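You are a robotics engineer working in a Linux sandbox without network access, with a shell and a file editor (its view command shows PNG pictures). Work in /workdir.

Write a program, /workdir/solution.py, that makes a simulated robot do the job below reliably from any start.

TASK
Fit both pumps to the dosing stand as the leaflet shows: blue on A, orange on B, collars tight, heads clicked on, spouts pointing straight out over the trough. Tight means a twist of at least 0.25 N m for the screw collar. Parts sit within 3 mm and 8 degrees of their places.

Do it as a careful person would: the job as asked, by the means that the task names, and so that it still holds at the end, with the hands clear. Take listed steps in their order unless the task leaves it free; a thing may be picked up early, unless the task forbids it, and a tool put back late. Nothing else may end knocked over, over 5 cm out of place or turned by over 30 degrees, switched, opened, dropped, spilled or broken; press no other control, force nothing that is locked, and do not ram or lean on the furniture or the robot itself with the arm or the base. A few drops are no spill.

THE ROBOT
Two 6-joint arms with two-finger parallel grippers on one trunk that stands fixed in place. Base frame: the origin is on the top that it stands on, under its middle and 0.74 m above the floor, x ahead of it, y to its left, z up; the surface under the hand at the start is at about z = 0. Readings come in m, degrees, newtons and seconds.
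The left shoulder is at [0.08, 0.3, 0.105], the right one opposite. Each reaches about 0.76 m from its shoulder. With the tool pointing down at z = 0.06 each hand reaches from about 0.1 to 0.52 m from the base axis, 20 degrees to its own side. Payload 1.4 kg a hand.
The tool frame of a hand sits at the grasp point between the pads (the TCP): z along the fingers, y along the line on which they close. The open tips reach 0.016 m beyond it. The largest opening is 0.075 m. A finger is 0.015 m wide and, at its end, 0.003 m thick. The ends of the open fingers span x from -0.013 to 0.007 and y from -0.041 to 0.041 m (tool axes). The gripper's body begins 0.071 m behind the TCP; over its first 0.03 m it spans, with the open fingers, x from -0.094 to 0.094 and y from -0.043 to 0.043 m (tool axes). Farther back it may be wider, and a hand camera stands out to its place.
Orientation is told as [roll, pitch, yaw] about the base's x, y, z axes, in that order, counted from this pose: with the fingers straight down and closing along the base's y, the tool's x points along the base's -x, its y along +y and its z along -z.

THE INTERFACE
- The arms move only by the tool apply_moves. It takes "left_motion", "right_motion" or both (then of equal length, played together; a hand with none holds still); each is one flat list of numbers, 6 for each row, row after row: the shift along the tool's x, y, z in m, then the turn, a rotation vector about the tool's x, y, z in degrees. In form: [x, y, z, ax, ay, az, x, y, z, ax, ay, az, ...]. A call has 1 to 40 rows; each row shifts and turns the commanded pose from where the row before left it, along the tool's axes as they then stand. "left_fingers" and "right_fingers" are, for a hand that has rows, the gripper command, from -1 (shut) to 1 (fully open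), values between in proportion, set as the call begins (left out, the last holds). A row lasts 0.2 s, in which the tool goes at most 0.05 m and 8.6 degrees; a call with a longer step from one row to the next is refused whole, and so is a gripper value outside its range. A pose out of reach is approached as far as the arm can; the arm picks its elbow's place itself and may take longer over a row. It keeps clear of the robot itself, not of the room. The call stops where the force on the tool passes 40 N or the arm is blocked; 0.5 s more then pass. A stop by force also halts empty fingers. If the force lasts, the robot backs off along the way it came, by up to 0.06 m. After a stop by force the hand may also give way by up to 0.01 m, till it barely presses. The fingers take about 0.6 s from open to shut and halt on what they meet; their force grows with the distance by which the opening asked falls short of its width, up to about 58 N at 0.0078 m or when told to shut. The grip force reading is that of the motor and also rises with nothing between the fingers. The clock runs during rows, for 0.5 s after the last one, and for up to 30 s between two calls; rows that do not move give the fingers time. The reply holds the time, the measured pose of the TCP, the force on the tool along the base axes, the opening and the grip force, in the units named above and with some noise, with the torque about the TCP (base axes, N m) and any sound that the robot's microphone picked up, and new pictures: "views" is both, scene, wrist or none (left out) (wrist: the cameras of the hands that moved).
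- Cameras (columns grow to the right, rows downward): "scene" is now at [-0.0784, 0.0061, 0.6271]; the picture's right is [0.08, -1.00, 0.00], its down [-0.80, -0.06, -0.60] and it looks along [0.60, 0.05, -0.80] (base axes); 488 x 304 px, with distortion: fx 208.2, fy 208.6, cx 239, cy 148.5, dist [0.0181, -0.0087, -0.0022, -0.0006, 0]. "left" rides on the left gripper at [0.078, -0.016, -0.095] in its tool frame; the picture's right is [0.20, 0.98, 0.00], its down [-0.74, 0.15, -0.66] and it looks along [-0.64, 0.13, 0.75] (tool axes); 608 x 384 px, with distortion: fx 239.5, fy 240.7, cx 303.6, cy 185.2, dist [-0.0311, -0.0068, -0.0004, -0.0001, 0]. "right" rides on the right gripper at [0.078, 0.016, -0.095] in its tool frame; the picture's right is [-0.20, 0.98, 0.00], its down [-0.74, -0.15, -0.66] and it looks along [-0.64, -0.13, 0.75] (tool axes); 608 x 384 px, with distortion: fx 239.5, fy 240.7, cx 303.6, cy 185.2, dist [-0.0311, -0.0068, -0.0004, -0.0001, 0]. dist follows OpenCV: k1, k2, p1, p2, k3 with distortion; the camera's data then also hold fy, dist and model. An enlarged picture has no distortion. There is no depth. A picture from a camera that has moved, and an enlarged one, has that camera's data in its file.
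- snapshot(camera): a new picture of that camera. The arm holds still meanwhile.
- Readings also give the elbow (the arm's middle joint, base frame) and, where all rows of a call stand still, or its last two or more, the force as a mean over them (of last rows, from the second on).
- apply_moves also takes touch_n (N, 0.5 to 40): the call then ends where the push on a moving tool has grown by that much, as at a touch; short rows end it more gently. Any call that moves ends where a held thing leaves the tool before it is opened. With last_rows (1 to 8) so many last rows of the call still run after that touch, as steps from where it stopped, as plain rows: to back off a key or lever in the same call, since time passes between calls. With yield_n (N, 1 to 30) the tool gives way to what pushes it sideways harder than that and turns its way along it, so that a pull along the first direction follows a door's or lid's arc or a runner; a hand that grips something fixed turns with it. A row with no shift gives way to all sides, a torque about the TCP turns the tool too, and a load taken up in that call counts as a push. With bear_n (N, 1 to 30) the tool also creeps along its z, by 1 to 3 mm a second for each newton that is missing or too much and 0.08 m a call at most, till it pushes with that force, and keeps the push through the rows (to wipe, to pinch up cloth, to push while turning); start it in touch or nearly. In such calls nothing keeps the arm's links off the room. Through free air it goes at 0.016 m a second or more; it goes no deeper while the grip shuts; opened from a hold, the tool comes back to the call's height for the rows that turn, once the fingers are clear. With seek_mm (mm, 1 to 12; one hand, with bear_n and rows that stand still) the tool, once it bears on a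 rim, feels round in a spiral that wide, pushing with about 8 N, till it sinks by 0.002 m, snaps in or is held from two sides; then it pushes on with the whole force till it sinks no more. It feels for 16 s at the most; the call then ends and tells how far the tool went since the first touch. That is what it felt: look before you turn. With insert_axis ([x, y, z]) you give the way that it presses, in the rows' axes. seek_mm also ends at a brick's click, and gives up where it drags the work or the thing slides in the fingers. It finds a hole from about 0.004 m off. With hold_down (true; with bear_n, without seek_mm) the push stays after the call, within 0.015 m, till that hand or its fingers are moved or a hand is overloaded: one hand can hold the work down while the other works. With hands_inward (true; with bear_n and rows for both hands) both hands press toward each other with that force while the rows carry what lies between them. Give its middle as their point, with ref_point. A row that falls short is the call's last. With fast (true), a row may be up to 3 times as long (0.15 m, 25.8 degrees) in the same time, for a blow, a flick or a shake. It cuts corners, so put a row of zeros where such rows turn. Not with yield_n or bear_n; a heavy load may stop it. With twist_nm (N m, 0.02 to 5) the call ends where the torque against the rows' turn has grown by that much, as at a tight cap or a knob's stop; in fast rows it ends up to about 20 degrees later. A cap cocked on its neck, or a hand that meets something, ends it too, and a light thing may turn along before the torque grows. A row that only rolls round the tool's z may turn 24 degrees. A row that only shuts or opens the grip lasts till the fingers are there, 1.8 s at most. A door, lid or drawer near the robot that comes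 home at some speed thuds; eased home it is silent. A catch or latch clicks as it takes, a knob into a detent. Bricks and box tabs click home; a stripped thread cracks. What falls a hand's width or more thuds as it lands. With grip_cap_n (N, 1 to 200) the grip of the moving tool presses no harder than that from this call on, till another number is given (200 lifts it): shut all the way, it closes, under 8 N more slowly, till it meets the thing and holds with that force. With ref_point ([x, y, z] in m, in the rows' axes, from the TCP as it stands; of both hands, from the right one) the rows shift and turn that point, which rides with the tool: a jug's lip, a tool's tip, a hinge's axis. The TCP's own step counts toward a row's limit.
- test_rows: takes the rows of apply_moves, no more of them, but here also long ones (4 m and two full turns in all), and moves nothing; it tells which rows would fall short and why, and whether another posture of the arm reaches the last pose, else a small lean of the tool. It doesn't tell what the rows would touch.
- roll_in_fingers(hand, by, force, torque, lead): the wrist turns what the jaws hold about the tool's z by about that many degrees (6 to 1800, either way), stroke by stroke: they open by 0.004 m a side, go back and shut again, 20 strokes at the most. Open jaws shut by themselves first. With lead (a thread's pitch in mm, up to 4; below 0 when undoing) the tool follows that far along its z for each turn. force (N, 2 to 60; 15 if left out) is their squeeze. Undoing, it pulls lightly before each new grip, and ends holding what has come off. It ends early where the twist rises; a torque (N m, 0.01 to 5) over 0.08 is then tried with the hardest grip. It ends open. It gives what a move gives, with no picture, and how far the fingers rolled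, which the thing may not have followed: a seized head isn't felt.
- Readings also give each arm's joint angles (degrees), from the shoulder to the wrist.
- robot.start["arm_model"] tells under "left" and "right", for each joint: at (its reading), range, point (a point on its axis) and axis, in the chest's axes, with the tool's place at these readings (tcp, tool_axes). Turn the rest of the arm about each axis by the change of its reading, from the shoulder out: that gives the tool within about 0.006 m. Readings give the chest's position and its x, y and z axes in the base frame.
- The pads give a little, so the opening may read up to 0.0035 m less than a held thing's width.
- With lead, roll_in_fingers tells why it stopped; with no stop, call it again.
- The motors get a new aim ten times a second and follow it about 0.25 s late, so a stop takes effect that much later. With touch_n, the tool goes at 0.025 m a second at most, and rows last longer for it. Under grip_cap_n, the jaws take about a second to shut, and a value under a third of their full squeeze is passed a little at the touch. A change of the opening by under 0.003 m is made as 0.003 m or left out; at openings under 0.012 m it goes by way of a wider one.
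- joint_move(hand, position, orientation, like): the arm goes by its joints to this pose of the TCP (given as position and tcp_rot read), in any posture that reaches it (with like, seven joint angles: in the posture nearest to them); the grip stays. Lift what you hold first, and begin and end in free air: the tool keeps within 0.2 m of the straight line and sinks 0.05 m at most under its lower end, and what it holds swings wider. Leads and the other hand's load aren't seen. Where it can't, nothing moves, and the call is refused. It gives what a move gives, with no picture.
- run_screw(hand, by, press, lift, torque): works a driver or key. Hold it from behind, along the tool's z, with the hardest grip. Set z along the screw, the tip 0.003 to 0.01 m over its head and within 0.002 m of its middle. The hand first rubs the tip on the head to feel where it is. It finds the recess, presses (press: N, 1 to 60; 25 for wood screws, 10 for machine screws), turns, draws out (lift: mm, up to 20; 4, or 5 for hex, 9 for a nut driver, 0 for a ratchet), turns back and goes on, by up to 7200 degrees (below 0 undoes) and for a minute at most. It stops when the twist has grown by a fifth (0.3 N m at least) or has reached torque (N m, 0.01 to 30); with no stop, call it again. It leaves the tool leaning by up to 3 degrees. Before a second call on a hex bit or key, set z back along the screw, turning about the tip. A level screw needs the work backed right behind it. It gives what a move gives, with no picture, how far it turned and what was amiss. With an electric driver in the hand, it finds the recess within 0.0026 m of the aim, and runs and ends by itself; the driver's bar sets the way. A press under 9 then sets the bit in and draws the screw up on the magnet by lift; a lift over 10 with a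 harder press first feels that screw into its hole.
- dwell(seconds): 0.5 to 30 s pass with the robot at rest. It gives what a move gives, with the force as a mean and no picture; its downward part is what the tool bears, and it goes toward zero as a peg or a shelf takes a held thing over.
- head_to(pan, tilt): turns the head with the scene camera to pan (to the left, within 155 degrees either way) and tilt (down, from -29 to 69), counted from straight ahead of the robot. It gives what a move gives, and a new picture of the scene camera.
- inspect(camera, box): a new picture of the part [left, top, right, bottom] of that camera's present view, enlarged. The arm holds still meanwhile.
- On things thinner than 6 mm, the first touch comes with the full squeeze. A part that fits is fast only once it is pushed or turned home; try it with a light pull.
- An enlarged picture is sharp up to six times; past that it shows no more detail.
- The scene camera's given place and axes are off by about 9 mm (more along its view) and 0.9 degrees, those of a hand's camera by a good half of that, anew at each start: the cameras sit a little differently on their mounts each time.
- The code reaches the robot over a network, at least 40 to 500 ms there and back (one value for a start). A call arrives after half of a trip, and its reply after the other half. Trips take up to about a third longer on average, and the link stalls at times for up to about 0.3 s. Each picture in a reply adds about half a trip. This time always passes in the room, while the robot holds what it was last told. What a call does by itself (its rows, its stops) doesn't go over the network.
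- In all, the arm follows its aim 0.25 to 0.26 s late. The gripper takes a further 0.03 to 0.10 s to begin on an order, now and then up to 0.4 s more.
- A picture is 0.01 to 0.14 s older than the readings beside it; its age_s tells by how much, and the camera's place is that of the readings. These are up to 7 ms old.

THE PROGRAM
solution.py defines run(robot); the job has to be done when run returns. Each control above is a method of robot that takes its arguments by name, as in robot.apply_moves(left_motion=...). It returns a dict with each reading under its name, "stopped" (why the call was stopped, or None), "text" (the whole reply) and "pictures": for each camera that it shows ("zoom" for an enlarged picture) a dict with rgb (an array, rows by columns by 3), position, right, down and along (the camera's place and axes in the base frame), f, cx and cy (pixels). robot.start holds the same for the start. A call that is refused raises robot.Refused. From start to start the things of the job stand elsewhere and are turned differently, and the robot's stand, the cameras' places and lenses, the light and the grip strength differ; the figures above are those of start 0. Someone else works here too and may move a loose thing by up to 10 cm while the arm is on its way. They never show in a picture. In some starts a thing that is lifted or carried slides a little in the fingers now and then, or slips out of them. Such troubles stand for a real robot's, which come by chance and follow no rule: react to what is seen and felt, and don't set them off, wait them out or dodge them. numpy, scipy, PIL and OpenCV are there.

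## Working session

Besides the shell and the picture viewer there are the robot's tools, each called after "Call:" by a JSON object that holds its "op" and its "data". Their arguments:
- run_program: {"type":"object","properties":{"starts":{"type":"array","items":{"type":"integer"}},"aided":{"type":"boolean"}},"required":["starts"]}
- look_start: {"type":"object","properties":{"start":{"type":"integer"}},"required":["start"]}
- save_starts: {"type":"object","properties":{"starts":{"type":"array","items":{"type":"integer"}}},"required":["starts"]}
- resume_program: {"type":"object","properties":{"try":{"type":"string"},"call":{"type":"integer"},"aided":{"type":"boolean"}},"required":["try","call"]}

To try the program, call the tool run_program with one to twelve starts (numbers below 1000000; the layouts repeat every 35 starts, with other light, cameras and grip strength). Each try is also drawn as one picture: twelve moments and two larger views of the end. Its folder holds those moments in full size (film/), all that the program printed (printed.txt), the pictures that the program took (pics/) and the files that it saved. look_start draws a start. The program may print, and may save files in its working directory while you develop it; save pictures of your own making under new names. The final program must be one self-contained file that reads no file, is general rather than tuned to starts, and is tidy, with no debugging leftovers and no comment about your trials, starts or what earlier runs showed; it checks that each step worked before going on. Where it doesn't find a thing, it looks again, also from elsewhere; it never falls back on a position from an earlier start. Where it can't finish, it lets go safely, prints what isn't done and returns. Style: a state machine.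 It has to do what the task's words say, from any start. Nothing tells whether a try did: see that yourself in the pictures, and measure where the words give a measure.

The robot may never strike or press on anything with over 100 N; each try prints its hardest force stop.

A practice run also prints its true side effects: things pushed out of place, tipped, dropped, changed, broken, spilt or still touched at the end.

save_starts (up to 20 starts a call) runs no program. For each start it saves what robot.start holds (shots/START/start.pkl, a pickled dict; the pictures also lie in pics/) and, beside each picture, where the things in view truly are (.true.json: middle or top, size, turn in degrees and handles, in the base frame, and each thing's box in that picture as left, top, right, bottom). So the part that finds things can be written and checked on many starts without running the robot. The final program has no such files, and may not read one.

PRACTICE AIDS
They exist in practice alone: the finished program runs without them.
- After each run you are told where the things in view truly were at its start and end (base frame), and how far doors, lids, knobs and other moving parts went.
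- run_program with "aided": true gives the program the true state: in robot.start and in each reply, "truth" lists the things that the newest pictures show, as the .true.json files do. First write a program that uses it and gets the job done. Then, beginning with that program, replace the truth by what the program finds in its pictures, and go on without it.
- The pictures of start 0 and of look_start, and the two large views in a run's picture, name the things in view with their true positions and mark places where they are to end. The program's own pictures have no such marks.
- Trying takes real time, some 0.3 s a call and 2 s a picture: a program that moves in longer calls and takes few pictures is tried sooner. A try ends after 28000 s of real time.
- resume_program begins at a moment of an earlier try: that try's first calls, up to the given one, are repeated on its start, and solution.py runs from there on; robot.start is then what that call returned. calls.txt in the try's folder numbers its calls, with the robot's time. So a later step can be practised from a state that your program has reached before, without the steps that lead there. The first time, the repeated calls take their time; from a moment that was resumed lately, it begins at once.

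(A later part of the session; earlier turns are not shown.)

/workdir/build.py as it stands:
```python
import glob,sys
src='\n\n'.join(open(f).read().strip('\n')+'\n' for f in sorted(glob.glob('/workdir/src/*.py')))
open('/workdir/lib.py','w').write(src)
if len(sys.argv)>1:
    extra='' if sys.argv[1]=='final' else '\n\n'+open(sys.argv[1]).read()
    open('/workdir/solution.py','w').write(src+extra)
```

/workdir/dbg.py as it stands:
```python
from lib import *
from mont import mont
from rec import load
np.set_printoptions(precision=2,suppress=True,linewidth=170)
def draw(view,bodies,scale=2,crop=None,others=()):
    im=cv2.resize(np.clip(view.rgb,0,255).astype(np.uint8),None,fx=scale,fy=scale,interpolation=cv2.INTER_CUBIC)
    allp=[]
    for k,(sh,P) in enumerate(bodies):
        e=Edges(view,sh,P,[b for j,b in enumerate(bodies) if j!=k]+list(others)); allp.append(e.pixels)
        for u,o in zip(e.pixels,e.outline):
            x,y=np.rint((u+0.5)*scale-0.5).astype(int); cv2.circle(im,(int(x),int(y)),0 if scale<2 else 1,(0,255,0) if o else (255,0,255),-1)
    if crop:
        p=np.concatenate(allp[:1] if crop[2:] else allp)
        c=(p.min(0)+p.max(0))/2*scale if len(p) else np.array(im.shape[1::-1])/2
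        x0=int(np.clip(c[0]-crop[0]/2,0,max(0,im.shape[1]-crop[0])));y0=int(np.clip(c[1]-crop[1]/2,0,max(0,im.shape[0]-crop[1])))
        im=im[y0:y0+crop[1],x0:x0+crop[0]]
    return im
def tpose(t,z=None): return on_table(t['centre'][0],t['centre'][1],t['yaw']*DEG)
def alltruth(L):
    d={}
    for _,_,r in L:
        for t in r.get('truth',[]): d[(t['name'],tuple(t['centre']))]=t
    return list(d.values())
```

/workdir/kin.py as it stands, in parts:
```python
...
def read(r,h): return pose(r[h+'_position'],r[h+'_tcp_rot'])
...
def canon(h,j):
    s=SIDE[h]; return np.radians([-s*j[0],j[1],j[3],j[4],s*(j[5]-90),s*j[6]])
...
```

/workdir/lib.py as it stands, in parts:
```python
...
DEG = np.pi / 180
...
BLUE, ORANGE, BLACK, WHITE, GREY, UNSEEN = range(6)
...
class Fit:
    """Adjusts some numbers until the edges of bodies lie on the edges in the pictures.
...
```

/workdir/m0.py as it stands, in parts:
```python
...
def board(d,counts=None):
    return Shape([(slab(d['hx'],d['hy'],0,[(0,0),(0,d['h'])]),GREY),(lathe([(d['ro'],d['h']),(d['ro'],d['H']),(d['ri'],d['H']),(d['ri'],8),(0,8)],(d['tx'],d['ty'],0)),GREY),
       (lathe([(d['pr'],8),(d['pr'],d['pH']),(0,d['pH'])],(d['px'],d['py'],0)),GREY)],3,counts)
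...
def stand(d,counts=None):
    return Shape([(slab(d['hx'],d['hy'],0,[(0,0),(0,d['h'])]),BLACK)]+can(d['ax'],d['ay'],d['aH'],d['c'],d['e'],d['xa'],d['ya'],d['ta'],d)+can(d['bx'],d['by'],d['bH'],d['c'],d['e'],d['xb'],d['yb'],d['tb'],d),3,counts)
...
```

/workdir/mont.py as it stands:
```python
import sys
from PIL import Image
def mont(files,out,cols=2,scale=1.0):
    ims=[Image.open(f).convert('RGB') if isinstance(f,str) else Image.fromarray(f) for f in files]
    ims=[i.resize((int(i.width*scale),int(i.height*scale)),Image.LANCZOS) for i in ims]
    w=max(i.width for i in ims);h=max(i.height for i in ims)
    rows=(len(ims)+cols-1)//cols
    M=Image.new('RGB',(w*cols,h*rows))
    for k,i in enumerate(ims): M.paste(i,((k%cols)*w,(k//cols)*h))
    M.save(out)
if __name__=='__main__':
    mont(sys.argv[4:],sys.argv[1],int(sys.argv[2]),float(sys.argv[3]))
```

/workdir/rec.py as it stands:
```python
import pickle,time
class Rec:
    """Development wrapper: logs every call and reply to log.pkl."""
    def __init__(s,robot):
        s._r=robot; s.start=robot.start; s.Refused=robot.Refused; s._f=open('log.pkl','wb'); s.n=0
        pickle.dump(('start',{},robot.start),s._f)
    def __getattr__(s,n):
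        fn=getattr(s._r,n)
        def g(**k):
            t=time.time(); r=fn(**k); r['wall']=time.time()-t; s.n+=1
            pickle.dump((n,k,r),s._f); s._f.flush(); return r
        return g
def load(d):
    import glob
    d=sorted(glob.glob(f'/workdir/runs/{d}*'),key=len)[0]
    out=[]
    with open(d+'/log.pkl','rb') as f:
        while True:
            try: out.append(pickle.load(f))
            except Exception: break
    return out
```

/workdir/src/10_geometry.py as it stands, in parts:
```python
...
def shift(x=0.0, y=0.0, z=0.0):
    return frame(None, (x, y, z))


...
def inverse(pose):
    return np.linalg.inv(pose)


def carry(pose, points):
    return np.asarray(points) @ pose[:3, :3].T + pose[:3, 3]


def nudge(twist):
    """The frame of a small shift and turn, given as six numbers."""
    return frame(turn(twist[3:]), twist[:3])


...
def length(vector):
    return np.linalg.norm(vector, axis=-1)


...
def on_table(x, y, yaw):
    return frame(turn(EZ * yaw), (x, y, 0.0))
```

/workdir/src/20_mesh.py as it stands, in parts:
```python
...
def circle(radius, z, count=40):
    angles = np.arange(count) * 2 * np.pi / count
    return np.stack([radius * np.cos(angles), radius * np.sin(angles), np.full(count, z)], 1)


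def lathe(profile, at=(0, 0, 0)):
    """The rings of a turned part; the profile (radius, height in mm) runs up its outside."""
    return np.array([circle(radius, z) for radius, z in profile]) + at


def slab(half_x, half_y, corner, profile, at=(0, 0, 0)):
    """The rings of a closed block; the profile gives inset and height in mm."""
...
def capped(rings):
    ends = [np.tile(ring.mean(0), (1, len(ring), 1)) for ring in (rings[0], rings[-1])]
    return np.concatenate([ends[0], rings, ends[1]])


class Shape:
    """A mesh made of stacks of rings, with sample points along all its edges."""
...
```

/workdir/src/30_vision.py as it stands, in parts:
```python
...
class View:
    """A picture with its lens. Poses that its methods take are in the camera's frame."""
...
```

View /workdir/v/a.png

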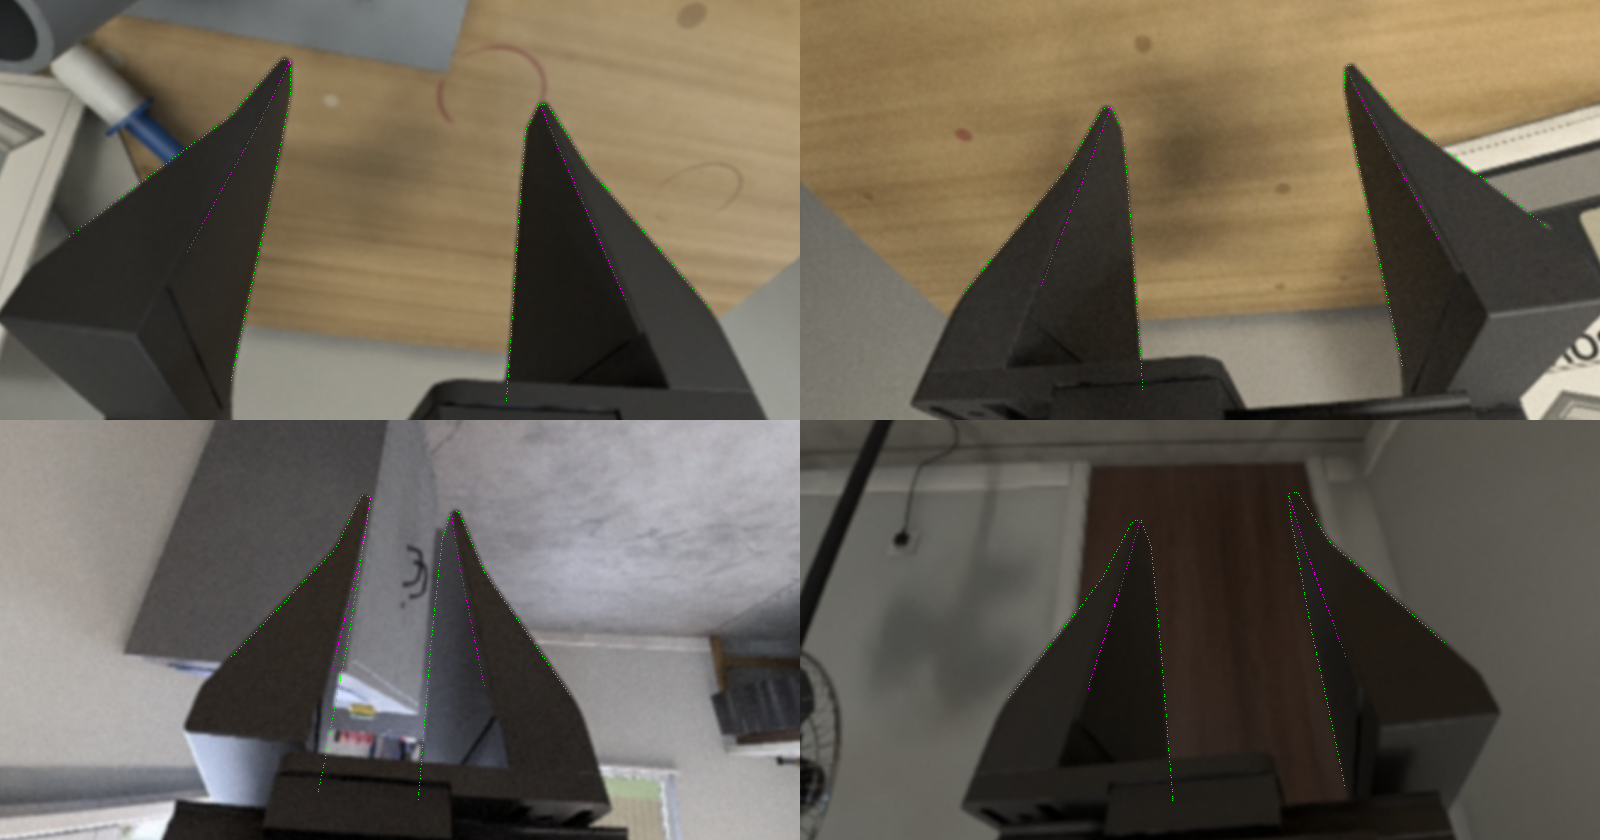

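```bash
cd /workdir; cat > src/25_models.py <<'E'
PIXEL_ORIGIN = 0.0


def finger_shape(side):
    levels = [(-66, -60, 7, 3.5, 25), (-47.2, -59.3, 7, 2.4, 21.2), (-12.3, -28, 7, 0.2, 6.8), (16, -6, 5.5, 0, 2.9)]
    rings = [[(front, outer * side, z), (back, outer * side, z), (back, inner * side, z),
              (front, inner * side, z)][::side] for z, back, front, inner, outer in levels]
    return Shape([(capped(np.array(rings)), [UNSEEN, UNSEEN, BLACK, BLACK, BLACK])], 0.7)


FINGERS = {side: finger_shape(side) for side in (1, -1)}
PALM = Shape([(slab(52, 60, 0, [(0, -92), (0, -58)], (-44, 0, 0)), UNSEEN)], 20)


def hand_bodies(pose, opening):
    return [(FINGERS[side], pose @ shift(y=side * opening / 2)) for side in FINGERS] + [(PALM, pose)]
E
python3 build.py
cat >> m0.py <<'E'
def can(hx,hy,H,c,e,x,y,top,d):
    a=np.linspace(0,np.pi/2,5)
    prof=[(c*(1-np.sin(t))*0.999,d['h0']+c*(1-np.cos(t))) for t in a]+[(c*(1-np.cos(t))*0.999,H-c+c*np.sin(t)) for t in a]
    return [(slab(hx,hy,c,prof,(x,y,0)),[UNSEEN]*5+[WHITE]*6),(lathe([(d['ro'],H),(d['ro'],top),(d['ri'],top),(d['ri'],H)],(x,y,0)),WHITE)]
SD=dict(hx=120,hy=75,h=8,h0=8,ax=52,ay=37.5,aH=98,c=8,e=8,xa=-55,ya=30,ta=114,bx=35,by=37.5,bH=98,xb=60,yb=30,tb=114,ro=17.8,ri=12.5)
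BD=dict(hx=95,hy=100,h=8,ro=16,ri=12.6,H=110,tx=45,ty=50,px=-45,py=60,pr=4.2,pH=16)
BD2={**BD,'tx':-45,'px':45}
E
cat > m3.py <<'E'
from dims import *
from m0 import *
import pickle,time,kin
SC=pickle.load(open('v/scenecal.pkl','rb'))
SH=[board(BD),board(BD2),stand(SD)]
out={}; ims=[]
for s in range(4):
    L=load(f'005_start{s}'); tr={t['name'].split()[0]:t for t in alltruth(L)}
    vs=[View(L[k][2]['pictures']['zoom']) for k in (4,6,7)]; Ps=[tpose(tr[n]) for n in ('first','second','dosing')]
    def place(x):
        c=inverse(vs[0].told@nudge(x[:6])); return [c@Ps[k]@on_table(*x[6+3*k:9+3*k]) for k in range(3)]
    f=Fit([(vs[k],SH[k],[]) for k in range(3)],place,[.01]*3+[.02]*3+[.0004,.0004,.006]*3,(10,5,4),SC[s]); print(np.array(f.support),f.values[6:]*1000)
    Ps=[Ps[k]@on_table(*f.values[6+3*k:9+3*k]) for k in range(3)]
    for h in kin.SIDE:
        rs=[L[0][2]]+[l[2] for l in L if l[0]=='apply_moves' and h in l[2]['pictures']]
        fv=[(View(r['pictures'][h]),r[h+'_width']) for r in rs[:2]]; C=inverse(kin.read(rs[0],h))@fv[0][0].told
        f=Fit([(v,FINGERS[sg],[]) for v,w in fv for sg in (1,-1)],lambda x:[inverse(C@nudge(x))@shift(y=sg*w/2) for v,w in fv for sg in (1,-1)],[.003,.003,.006]+[.005]*3,(24,12,6,4))
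        mount=nudge(f.values); Ct=C@mount; res=[]
        for k,l in enumerate(L):
            if l[0]!='snapshot' or h not in l[2]['pictures']: continue
            t0=time.time(); v=View(l[2]['pictures'][h]); hb=hand_bodies(inverse(Ct),0.075)
            tcp=v.told@inverse(C)
            pl=lambda x:[inverse(tcp@nudge(x)@Ct)@P for P in Ps]
            best=None
            for st in ([0]*6,[0,0,0,0,.06,0],[0,0,0,0,-.06,0],[0,0,0,.06,0,0],[0,0,0,-.06,0,0]):
                f=Fit([(v,S,hb) for S in SH],pl,[.01]*3+[.06]*3,(36,18,9,4),np.array(st,float)); f.sc=sum(x.sum() for x in f.hits)
                if best is None or f.sc>best.sc: best=f
            f=best; n=sum(len(x) for x in f.hits)
            sd=np.sqrt(np.diag(f.covariance))
            q=kin.canon(h,L[k-1][2][h+'_joint angles'])
            if s<1 and len(res)<12: print(s,h,k,np.degrees(q).round(),f.values[:3]*1000,f.values[3:]/DEG,'%d %.2f sd %.1f %.2f'%(n,f.sc/max(n,1),sd[:3].max()*1000,sd[3:].max()/DEG))
            res.append(dict(k=k,q=q,tcp=tcp,x=f.values,cov=f.covariance,n=n,sup=f.sc/max(n,1),r={a:b for a,b in L[k-1][2].items() if a.startswith(h)},cmd=L[k-1][1]))
            if k%16==1: ims.append(draw(v,list(zip(SH,f.poses)),1,None,hb))
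        out[s,h]=dict(res=res,Ct=Ct,Ps=Ps)
pickle.dump(out,open('v/handcal.pkl','wb'))
mont(ims[:9],'v/a.png',3)
E
time python3 m3.py
```

```text
[0.85 0.89 0.87] [-0.4   0.04 -1.13  0.59  0.09 -1.92 -0.14  0.2   4.29]
0 left 18 [-14. -15. 102.  56. -16. -20.] [ 9.19 -1.99 -5.4 ] [ 0.    0.58 -0.09] 499 0.80 sd 0.4 0.09
0 left 20 [-62.   5.  78.  79.  -2.  -6.] [6.6  5.38 1.74] [0.46 2.05 0.52] 953 0.76 sd 0.4 0.10
0 left 22 [  8. -17.  92.  85.  -0.  -1.] [ 3.28 -0.28 -0.37] [1.06 1.08 0.53] 271 0.83 sd 2.0 0.32
0 left 24 [-36.   8.  84.  76.   1.   4.] [ 6.24  1.79 -0.94] [-0.41  1.17  0.27] 1052 0.77 sd 0.3 0.09
0 left 26 [ 2. -4. 90. 85.  5. 32.] [ 2.29 -0.5  -1.98] [-0.43  1.55  0.73] 262 0.89 sd 1.1 0.28
0 left 28 [ -4. -23. 121.  43.  20.  24.] [ 5.86 -4.49  1.45] [-2.66  1.35  0.15] 32 0.97 sd 3.9 1.49
0 left 30 [-46.  14.  65.  72.  16.  25.] [5.02 5.6  2.46] [-0.68  1.78  1.34] 387 0.86 sd 0.8 0.15
0 left 32 [-42.  20.  59.  74. -21. -36.] [10.27 -4.48 -1.86] [ 0.19  0.56 -0.08] 383 0.81 sd 1.3 0.18
0 left 34 [-46. -12.  99.  72.  19.  39.] [8.62 3.93 0.42] [-1.71  0.63  1.01] 665 0.85 sd 0.3 0.09
0 left 36 [-22.  -6.  86.  77.  16.  32.] [2.97 2.88 0.21] [-0.58  1.65  1.27] 241 0.85 sd 1.2 0.26
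0 left 38 [-40.   7.  86.  62.  -1.  -2.] [ 8.08  0.87 -0.74] [-0.79  0.94  0.58] 786 0.72 sd 0.2 0.07
0 left 40 [  8. -20. 111.  64. -13. -27.] [ 8.27 -4.8  -2.49] [ 0.51 -0.69 -0.03] 489 0.84 sd 0.5 0.12
0 right 68 [41. -6. 97. 69. -3. -7.] [ 3.24 -0.92 -2.45] [0.79 0.   1.34] 1056 0.80 sd 0.3 0.07
0 right 70 [ 35.   3.  85.  70.  -6. -17.] [ 7.92  4.08 -3.69] [ 1.25 -1.41  1.06] 760 0.80 sd 0.3 0.09
0 right 72 [ 18. -12.  97.  68. -18. -30.] [ 1.06  0.24 -0.6 ] [ 0.63 -0.14  1.1 ] 244 0.88 sd 1.5 0.31
0 right 74 [  8. -18. 101.  56.  14.  15.] [ 10.66   6.49 -14.63] [ 1.66 -1.45  0.66] 373 0.76 sd 0.7 0.12
0 right 76 [ 24. -18. 100.  73.   8.  15.] [ 3.84 -0.56 -2.82] [0.58 0.17 1.41] 922 0.81 sd 0.4 0.09
0 right 78 [30. -4. 94. 80. 21. 63.] [ 5.99  1.55 -3.53] [0.09 0.4  1.53] 800 0.89 sd 0.5 0.13
0 right 80 [46. 14. 79. 58.  5.  7.] [ 7.01  3.64 -0.66] [1.14 0.   2.03] 434 0.85 sd 0.5 0.12
0 right 82 [43. -0. 96. 56. 15. 24.] [ 3.79  2.34 -0.82] [0.55 0.52 1.11] 665 0.77 sd 0.3 0.10
0 right 84 [ 29. -12.  96.  82.  14.  44.] [ 4.35  1.34 -2.7 ] [0.17 0.35 1.16] 910 0.89 sd 0.7 0.15
0 right 86 [27. -3. 91. 76.  3.  9.] [ 3.49  0.63 -2.87] [0.54 0.13 1.19] 966 0.81 sd 0.3 0.08
0 right 88 [47. -1. 86. 77.  3. 10.] [ 4.64 -1.33 -2.26] [0.53 0.25 1.41] 965 0.82 sd 0.4 0.10
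0 right 90 [ 22. -19.  96.  77.  22.  38.] [ 4.49 -0.31 -2.57] [-0.03  0.27  1.22] 760 0.86 sd 0.7 0.13
[0.87 0.94 0.88] [-0.69  0.05 -0.08  0.73  0.06 -4.52 -0.11  0.06  3.21]
[0.94 0.82 0.88] [-0.2   0.06 -0.1   0.29  0.1  -1.79  0.14 -0.13 -0.11]
[0.9  0.87 0.89] [-0.7   0.15 -1.37  0.45  0.11 -0.52 -0.22 -0.29 -0.05]Traceback (most recent call last):
  File "/workdir/m3.py", line 36, in <module>
    mont(ims[:9],'v/a.png',3)
    ~~~~^^^^^^^^^^^^^^^^^^^^^
  File "/workdir/mont.py", line 6, in mont
    w=max(i.width for i in ims);h=max(i.height for i in ims)
ValueError: max() iterable argument is empty

real	0m34.026s
user	1m4.391s
sys	0m0.104s
```

View /workdir/v/a.png

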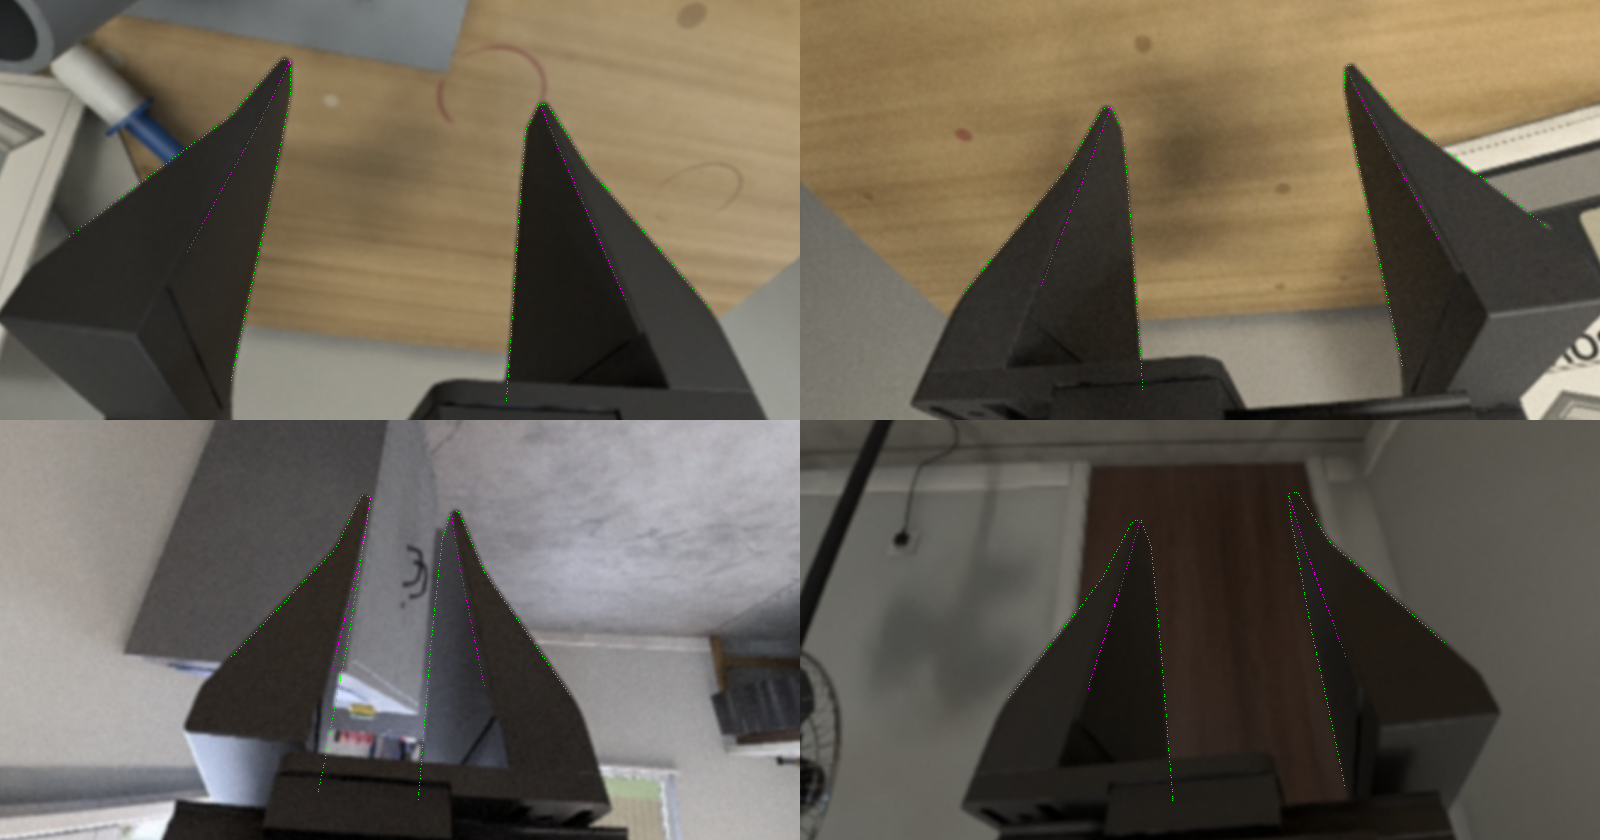

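```bash
cd /workdir; export OMP_NUM_THREADS=1; cat > m4.py <<'E'
from dbg import *
import pickle,kin
out=pickle.load(open('v/handcal.pkl','rb'))
import matplotlib; matplotlib.use('Agg'); import matplotlib.pyplot as plt
fig,ax=plt.subplots(6,6,figsize=(17,11))
for i,key in enumerate(list(out)[:6]):
    R=out[key]['res']; h=key[1]
    q=np.array([kin.ik(h,r['tcp']) for r in R]); qt=np.array([kin.ik(h,r['tcp']@nudge(r['x'])) for r in R])
    d=np.sign(np.diff(q,axis=0,prepend=q[:1])); ok=np.array([r['n']>350 and r['sup']>0.7 for r in R])
    for j in range(6):
        ax[i,j].scatter(np.degrees(q[ok,j]),np.degrees(qt-q)[ok,j],c=d[ok,j],cmap='bwr',vmin=-1,vmax=1,edgecolors='k'); ax[i,j].set_title(f'{key} j{j+1}',fontsize=8)
plt.tight_layout();plt.savefig('v/a.png',dpi=90)
E
python3 m4.py
```

```text
Traceback (most recent call last):
  File "/workdir/m4.py", line 4, in <module>
    import matplotlib; matplotlib.use('Agg'); import matplotlib.pyplot as plt
    ^^^^^^^^^^^^^^^^^
ModuleNotFoundError: No module named 'matplotlib'
```

View /workdir/v/a.png

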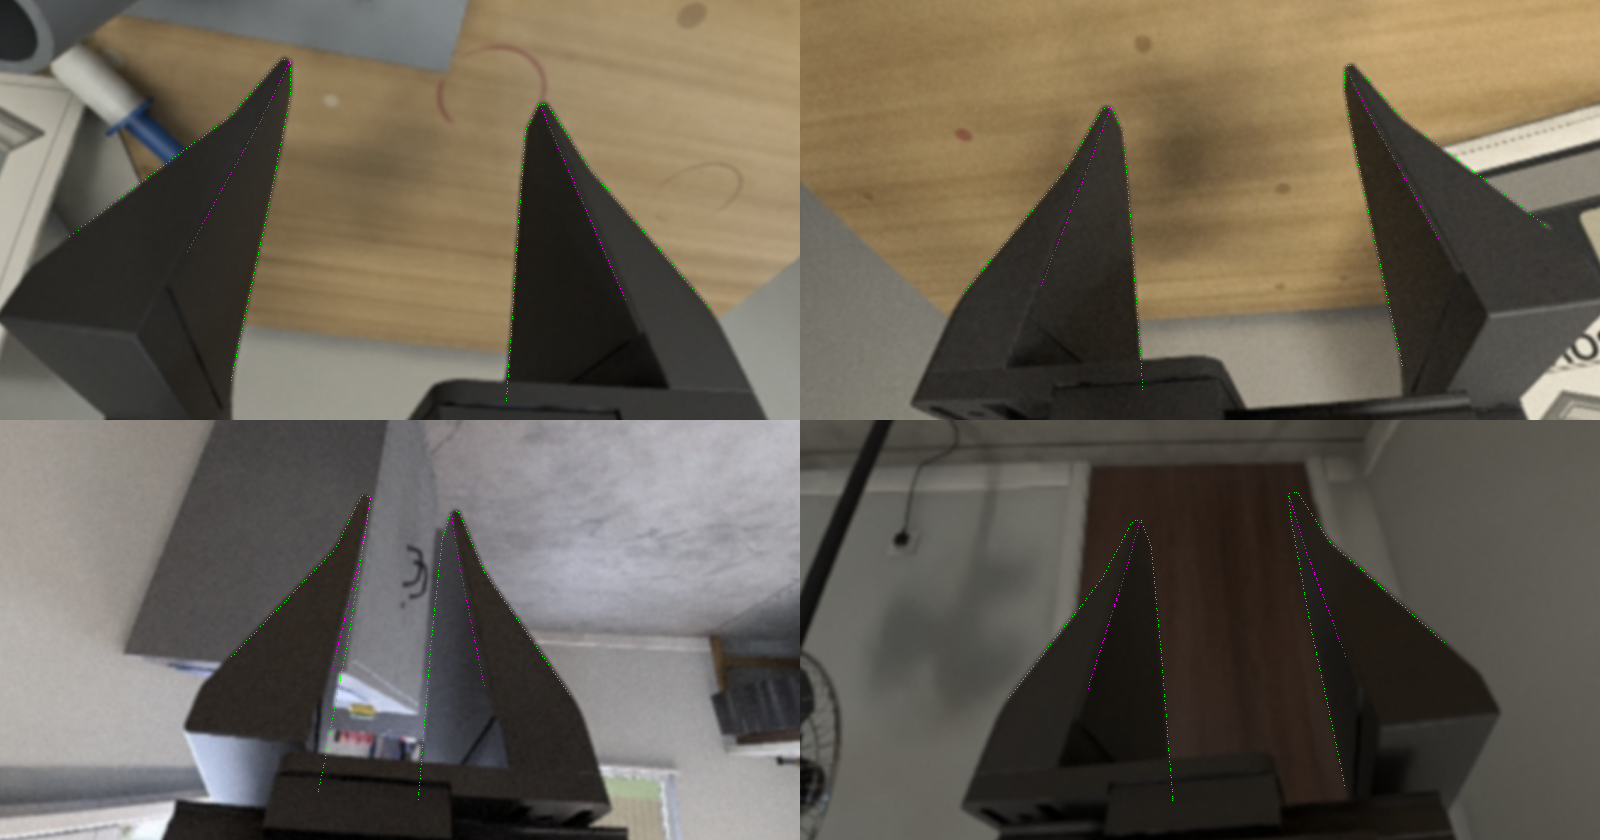

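```bash
cd /workdir; rm v/a.png; sed -i '1i import os; os.environ["OMP_NUM_THREADS"]="1"; os.environ["OPENBLAS_NUM_THREADS"]="1"' dbg.py; cat >> dbg.py <<'E'
def scat(x,y,c=None,title='',w=250,h=150,yr=None):
    im=np.full((h,w,3),255,np.uint8); x=np.array(x,float);y=np.array(y,float)
    y0,y1=(y.min(),y.max()) if yr is None else yr
    for i in range(len(x)):
        cv2.circle(im,(int(8+(w-16)*(x[i]-x.min())/(np.ptp(x)+1e-9)),int(h-6-(h-24)*(y[i]-y0)/(y1-y0+1e-9))),2,(255,0,0) if c is not None and c[i]>0 else (0,0,255),-1)
    cv2.putText(im,'%s x%.0f..%.0f y%.1f..%.1f'%(title,x.min(),x.max(),y0,y1),(2,10),0,0.36,(0,0,0)); cv2.rectangle(im,(0,0),(w-1,h-1),(0,0,0)); return im
E
cat > m4.py <<'E'
from dbg import *
import pickle,kin
out=pickle.load(open('v/handcal.pkl','rb')); ims=[]
for i,key in enumerate(list(out)[:6]):
    R=out[key]['res']; h=key[1]
    q=np.array([kin.ik(h,r['tcp']) for r in R]); qt=np.array([kin.ik(h,r['tcp']@nudge(r['x'])) for r in R])
    d=np.sign(np.diff(q,axis=0,prepend=q[:1])); ok=np.array([r['n']>350 and r['sup']>0.7 for r in R])
    for j in range(6):
        y=np.degrees(qt-q)[ok,j]; m=np.median(y)
        ims.append(scat(np.degrees(q[ok,j]),y,d[ok,j],f'{key[0]}{h[0]} j{j+1}',yr=(m-2,m+2)))
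mont(ims,'v/a.png',6)
E
python3 m4.py
```

```text
(no output)
```

View /workdir/v/a.png

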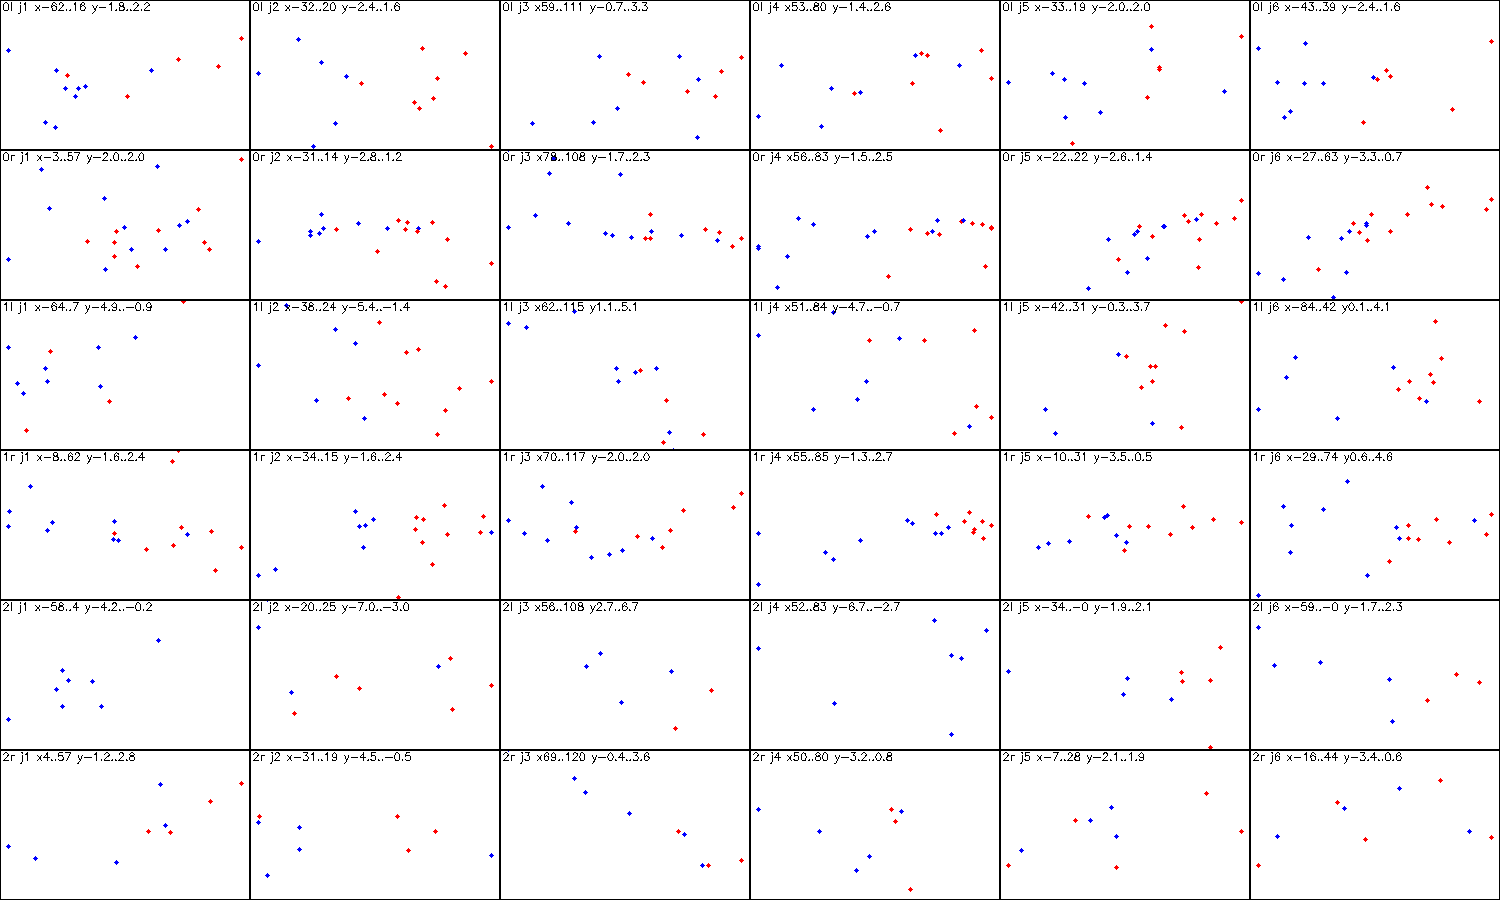

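```bash
cd /workdir; cat > m5.py <<'E'
from dbg import *
from m0 import *
import pickle,kin
out=pickle.load(open('v/handcal.pkl','rb')); ims=[]
SH=[board(BD),board(BD2),stand(SD)]
def frames(h,q):
    P=kin.P;T=kin.T
    Ms=[T(kin.rz(q[0]),[0.06,0.3*kin.SIDE[h],0])]
    for M in (T(kin.ry(q[1]),[P[0],0,P[1]]),T(kin.ry(q[2]),[0,0,P[2]]),T(kin.ry(q[3]-np.pi),[P[3],0,P[4]]),T(kin.rx(q[4]),[0,0,-P[5]]),T(kin.rz(q[5])),T(kin.R0,[-P[7],0,-P[6]])): Ms.append(Ms[-1]@M)
    return Ms
def adj(M):
    R,p=M[:3,:3],M[:3,3]; A=np.zeros((6,6));A[:3,:3]=A[3:,3:]=R;A[:3,3:]=np.cross(p,R.T).T;return A
def feats(h,q,kind):
    Ms=frames(h,q); A=[adj(inverse(Ms[-1])@M) for M in [np.eye(4)]+Ms]
    J=np.array([A[k+1][:,a] for k,a in enumerate([5,4,4,4,3,5])]).T
    F=[J*0.03]; sc=np.array([.002]*3+[.01]*3)
    if 't' in kind: F+=[A[-1]*[.003,.003,.003,.03,.03,.03]]
    if 'b' in kind: F+=[A[0]*sc]
    if 'l' in kind: F+=[a*sc for a in A[1:-1]]
    if 's' in kind: F+=[J*np.sin(q)*0.02,J*np.cos(q)*.02]
    if 'g' in kind:
        tau=np.zeros(6)
        for m,k,p in ((1.5,1,[0,0,.13]),(1,2,[-.05,0,.12]),(.5,3,[.04,0,-.05]),(.4,4,[0,0,0]),(.7,5,[0,0,-.08])):
            c=carry(Ms[k],p)
            for j,a in enumerate([2,1,1,1,0,2][:k+1]): tau[j]+=Ms[j][:3,a]@np.cross(c-Ms[j][:3,3],[0,0,-9.8*m])
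        F+=[J*tau*[0,.005,.005,.02,.02,.02]]
    return np.hstack(F)
if __name__=='__main__':
  for key in out:
    h=key[1]; R=[r for r in out[key]['res'] if r['n']>350 and r['sup']>0.7]; line=f'{key} {len(R)} mv %.1f'%np.median([length(r['tcp'][:3,3]-r['r'][h+'_position'])*1000 for r in R])
    for kind in ['','t','tb','tbl','tbs','tbg','tblsg']:
        F=[feats(h,kin.ik(h,r['tcp']),kind) for r in R]; W=[inverse(r['cov']*2+np.diag([.0003]*3+[.001]*3)**2) for r in R]; E=[]
        for i in range(len(R)):
            H=np.eye(F[0].shape[1])+sum(F[k].T@W[k]@F[k] for k in range(len(R)) if k!=i); g=sum(F[k].T@W[k]@R[k]['x'] for k in range(len(R)) if k!=i)
            E.append(R[i]['x']-F[i]@np.linalg.solve(H,g))
        E=np.array(E); line+=' | %s %.1f %.2f'%(kind,np.median(length(E[:,:3]))*1000,np.median(length(E[:,3:]))/DEG)
    print(line)
  L=load('005_start1'); o=out[1,'left']
  for r in o['res'][:22]:
    print(r['tcp'][:3,3]*1000,np.degrees(r['q']).round(),'w',r['tcp'][:3,:3]@r['x'][:3]*1000,r['tcp'][:3,:3]@r['x'][3:]/DEG,r['n'],round(r['sup'],2))
  for r in o['res'][:4]:
    v=View(L[r['k']][2]['pictures']['left']); ims.append(draw(v,[(S,inverse(r['tcp']@nudge(r['x'])@o['Ct'])@P) for S,P in zip(SH,o['Ps'])],1.25,None,hand_bodies(inverse(o['Ct']),.075))[:360])
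  mont(ims,'v/a.png',2)
E
python3 m5.py
```

```text
(0, 'left') 14 mv 1.1 |  4.3 1.10 | t 4.1 0.94 | tb 4.2 0.75 | tbl 5.2 0.76 | tbs 4.0 0.69 | tbg 3.9 0.72 | tblsg 5.0 0.84
(0, 'right') 21 mv 1.0 |  2.7 0.37 | t 2.2 0.37 | tb 2.8 0.38 | tbl 2.8 0.46 | tbs 2.7 0.49 | tbg 2.7 0.45 | tblsg 2.7 0.49
(1, 'left') 17 mv 0.8 |  7.7 1.84 | t 6.8 1.10 | tb 3.7 0.86 | tbl 3.9 0.90 | tbs 3.9 0.83 | tbg 3.4 0.81 | tblsg 3.3 0.73
(1, 'right') 18 mv 1.1 |  3.6 0.82 | t 4.3 0.64 | tb 1.9 0.32 | tbl 2.0 0.32 | tbs 1.9 0.30 | tbg 1.9 0.33 | tblsg 2.1 0.36
(2, 'left') 10 mv 0.4 |  8.1 1.16 | t 7.9 0.99 | tb 3.3 0.54 | tbl 3.4 0.43 | tbs 3.6 0.45 | tbg 3.4 0.37 | tblsg 4.0 0.39
(2, 'right') 9 mv 0.9 |  5.9 0.82 | t 4.1 0.66 | tb 1.9 0.52 | tbl 2.5 0.52 | tbs 2.1 0.42 | tbg 1.7 0.56 | tblsg 2.2 0.51
(3, 'left') 10 mv 1.3 |  7.9 1.07 | t 6.9 0.62 | tb 1.6 0.42 | tbl 1.4 0.36 | tbs 1.4 0.40 | tbg 1.6 0.43 | tblsg 1.5 0.44
(3, 'right') 11 mv 0.6 |  4.6 0.65 | t 3.8 0.45 | tb 1.6 0.30 | tbl 1.6 0.28 | tbs 1.8 0.28 | tbg 1.6 0.26 | tblsg 1.6 0.33
[319.31  79.37 202.26] [-50.  -5.  98.  56.  29.  38.] w [-8.02 -8.14  0.26] [-0.34 -1.17 -0.77] 317 0.78
[314.9  171.22 184.31] [-11.  -1.  96.  82. -42. -84.] w [-5.29 -2.42  3.66] [-1.27 -3.15  0.42] 571 0.82
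[281.45  22.58 212.4 ] [-52.  15.  66.  81.   3.  10.] w [-12.43  -7.42   1.16] [-1.88 -2.66 -0.43] 666 0.89
[305.65 280.44 209.95] [  7. -12.  97.  81. -31. -64.] w [-1.26  0.49  4.83] [-0.59 -2.92 -0.43] 790 0.86
[242.33 -14.98 213.02] [-60.   1.  87.  59.   2.   3.] w [-12.05  -6.43   0.52] [-1.93 -2.12 -0.48] 510 0.89
[244.57  54.35 214.6 ] [-58. -18. 106.  51.  13.  15.] w [-14.3   -7.77   3.68] [-1.63 -1.76 -0.26] 440 0.88
[205.48 213.99 236.47] [-41. -38. 107.  76.  16.  22.] w [-16.29  -7.5    4.13] [-1.7  -3.16 -0.45] 695 0.87
[266.62  22.55 211.91] [-50.  10.  74.  78. -17. -41.] w [ -3.9   -4.63 -10.55] [-4.73 -1.2   0.1 ] 503 0.78
[305.26 130.45 231.09] [-33. -10.  92.  66.  -5.  -8.] w [-13.54  -5.59   6.41] [-1.2  -3.69 -0.68] 504 0.81
[240.33   7.81 184.75] [-59.   4.  87.  65.   4.   9.] w [-12.73  -8.05   0.59] [-1.9  -2.26 -0.33] 695 0.87
[251.13 181.11 240.79] [-35. -23.  98.  74.   7.  12.] w [-13.83  -6.97   3.57] [-1.42 -3.35 -0.32] 721 0.83
[316.5   49.9  194.52] [-36.  12.  77.  77. -31. -64.] w [-8.23 -6.07  2.14] [-1.86 -2.69  0.72] 610 0.88
[252.82 329.39 185.88] [  8. -21. 107.  77.   6.  20.] w [-1.9   0.09  4.66] [-0.34 -2.78 -0.54] 274 0.88
[288.86 118.18 222.25] [-36. -14.  98.  62.  -8. -11.] w [-14.31  -1.46  10.14] [-1.11 -2.56  0.42] 535 0.83
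[297.61  -6.61 179.88] [-52.  24.  62.  78.  -1.  -2.] w [-11.66  -8.     0.88] [-1.76 -2.42 -0.11] 514 0.89
[231.16 166.77 199.41] [-54. -31. 115.  66.  31.  42.] w [-14.26  -8.55   2.68] [-1.31 -2.09 -0.18] 615 0.86
[241.12  83.59 172.66] [-51.  -6.  99.  67.   3.   7.] w [-6.85 -6.96  3.62] [-1.75 -1.21 -0.53] 987 0.85
[331.25 256.17 230.3 ] [-9. -6. 87. 77. -1. -2.] w [-15.57  -1.94   3.22] [-0.8  -5.55 -0.56] 314 0.65
[224.6   -9.18 170.48] [-63.  11.  82.  71.  12.  35.] w [-8.65 -8.3   1.68] [-1.59 -0.59 -0.45] 953 0.86
[333.98 241.65 175.24] [-16. -18. 111.  54.  10.  16.] w [-2.29 -3.59  4.37] [-0.51 -2.26 -0.42] 210 0.91
[282.96 151.14 205.07] [-25.  -5.  91.  84. -27. -68.] w [-5.74 -5.38  2.48] [-1.75 -2.87  0.38] 681 0.84
[331.18   0.59 226.91] [-51.   6.  80.  56.  11.  15.] w [-44.73   3.     9.61] [-2.73 -0.14  9.89] 238 0.61
```

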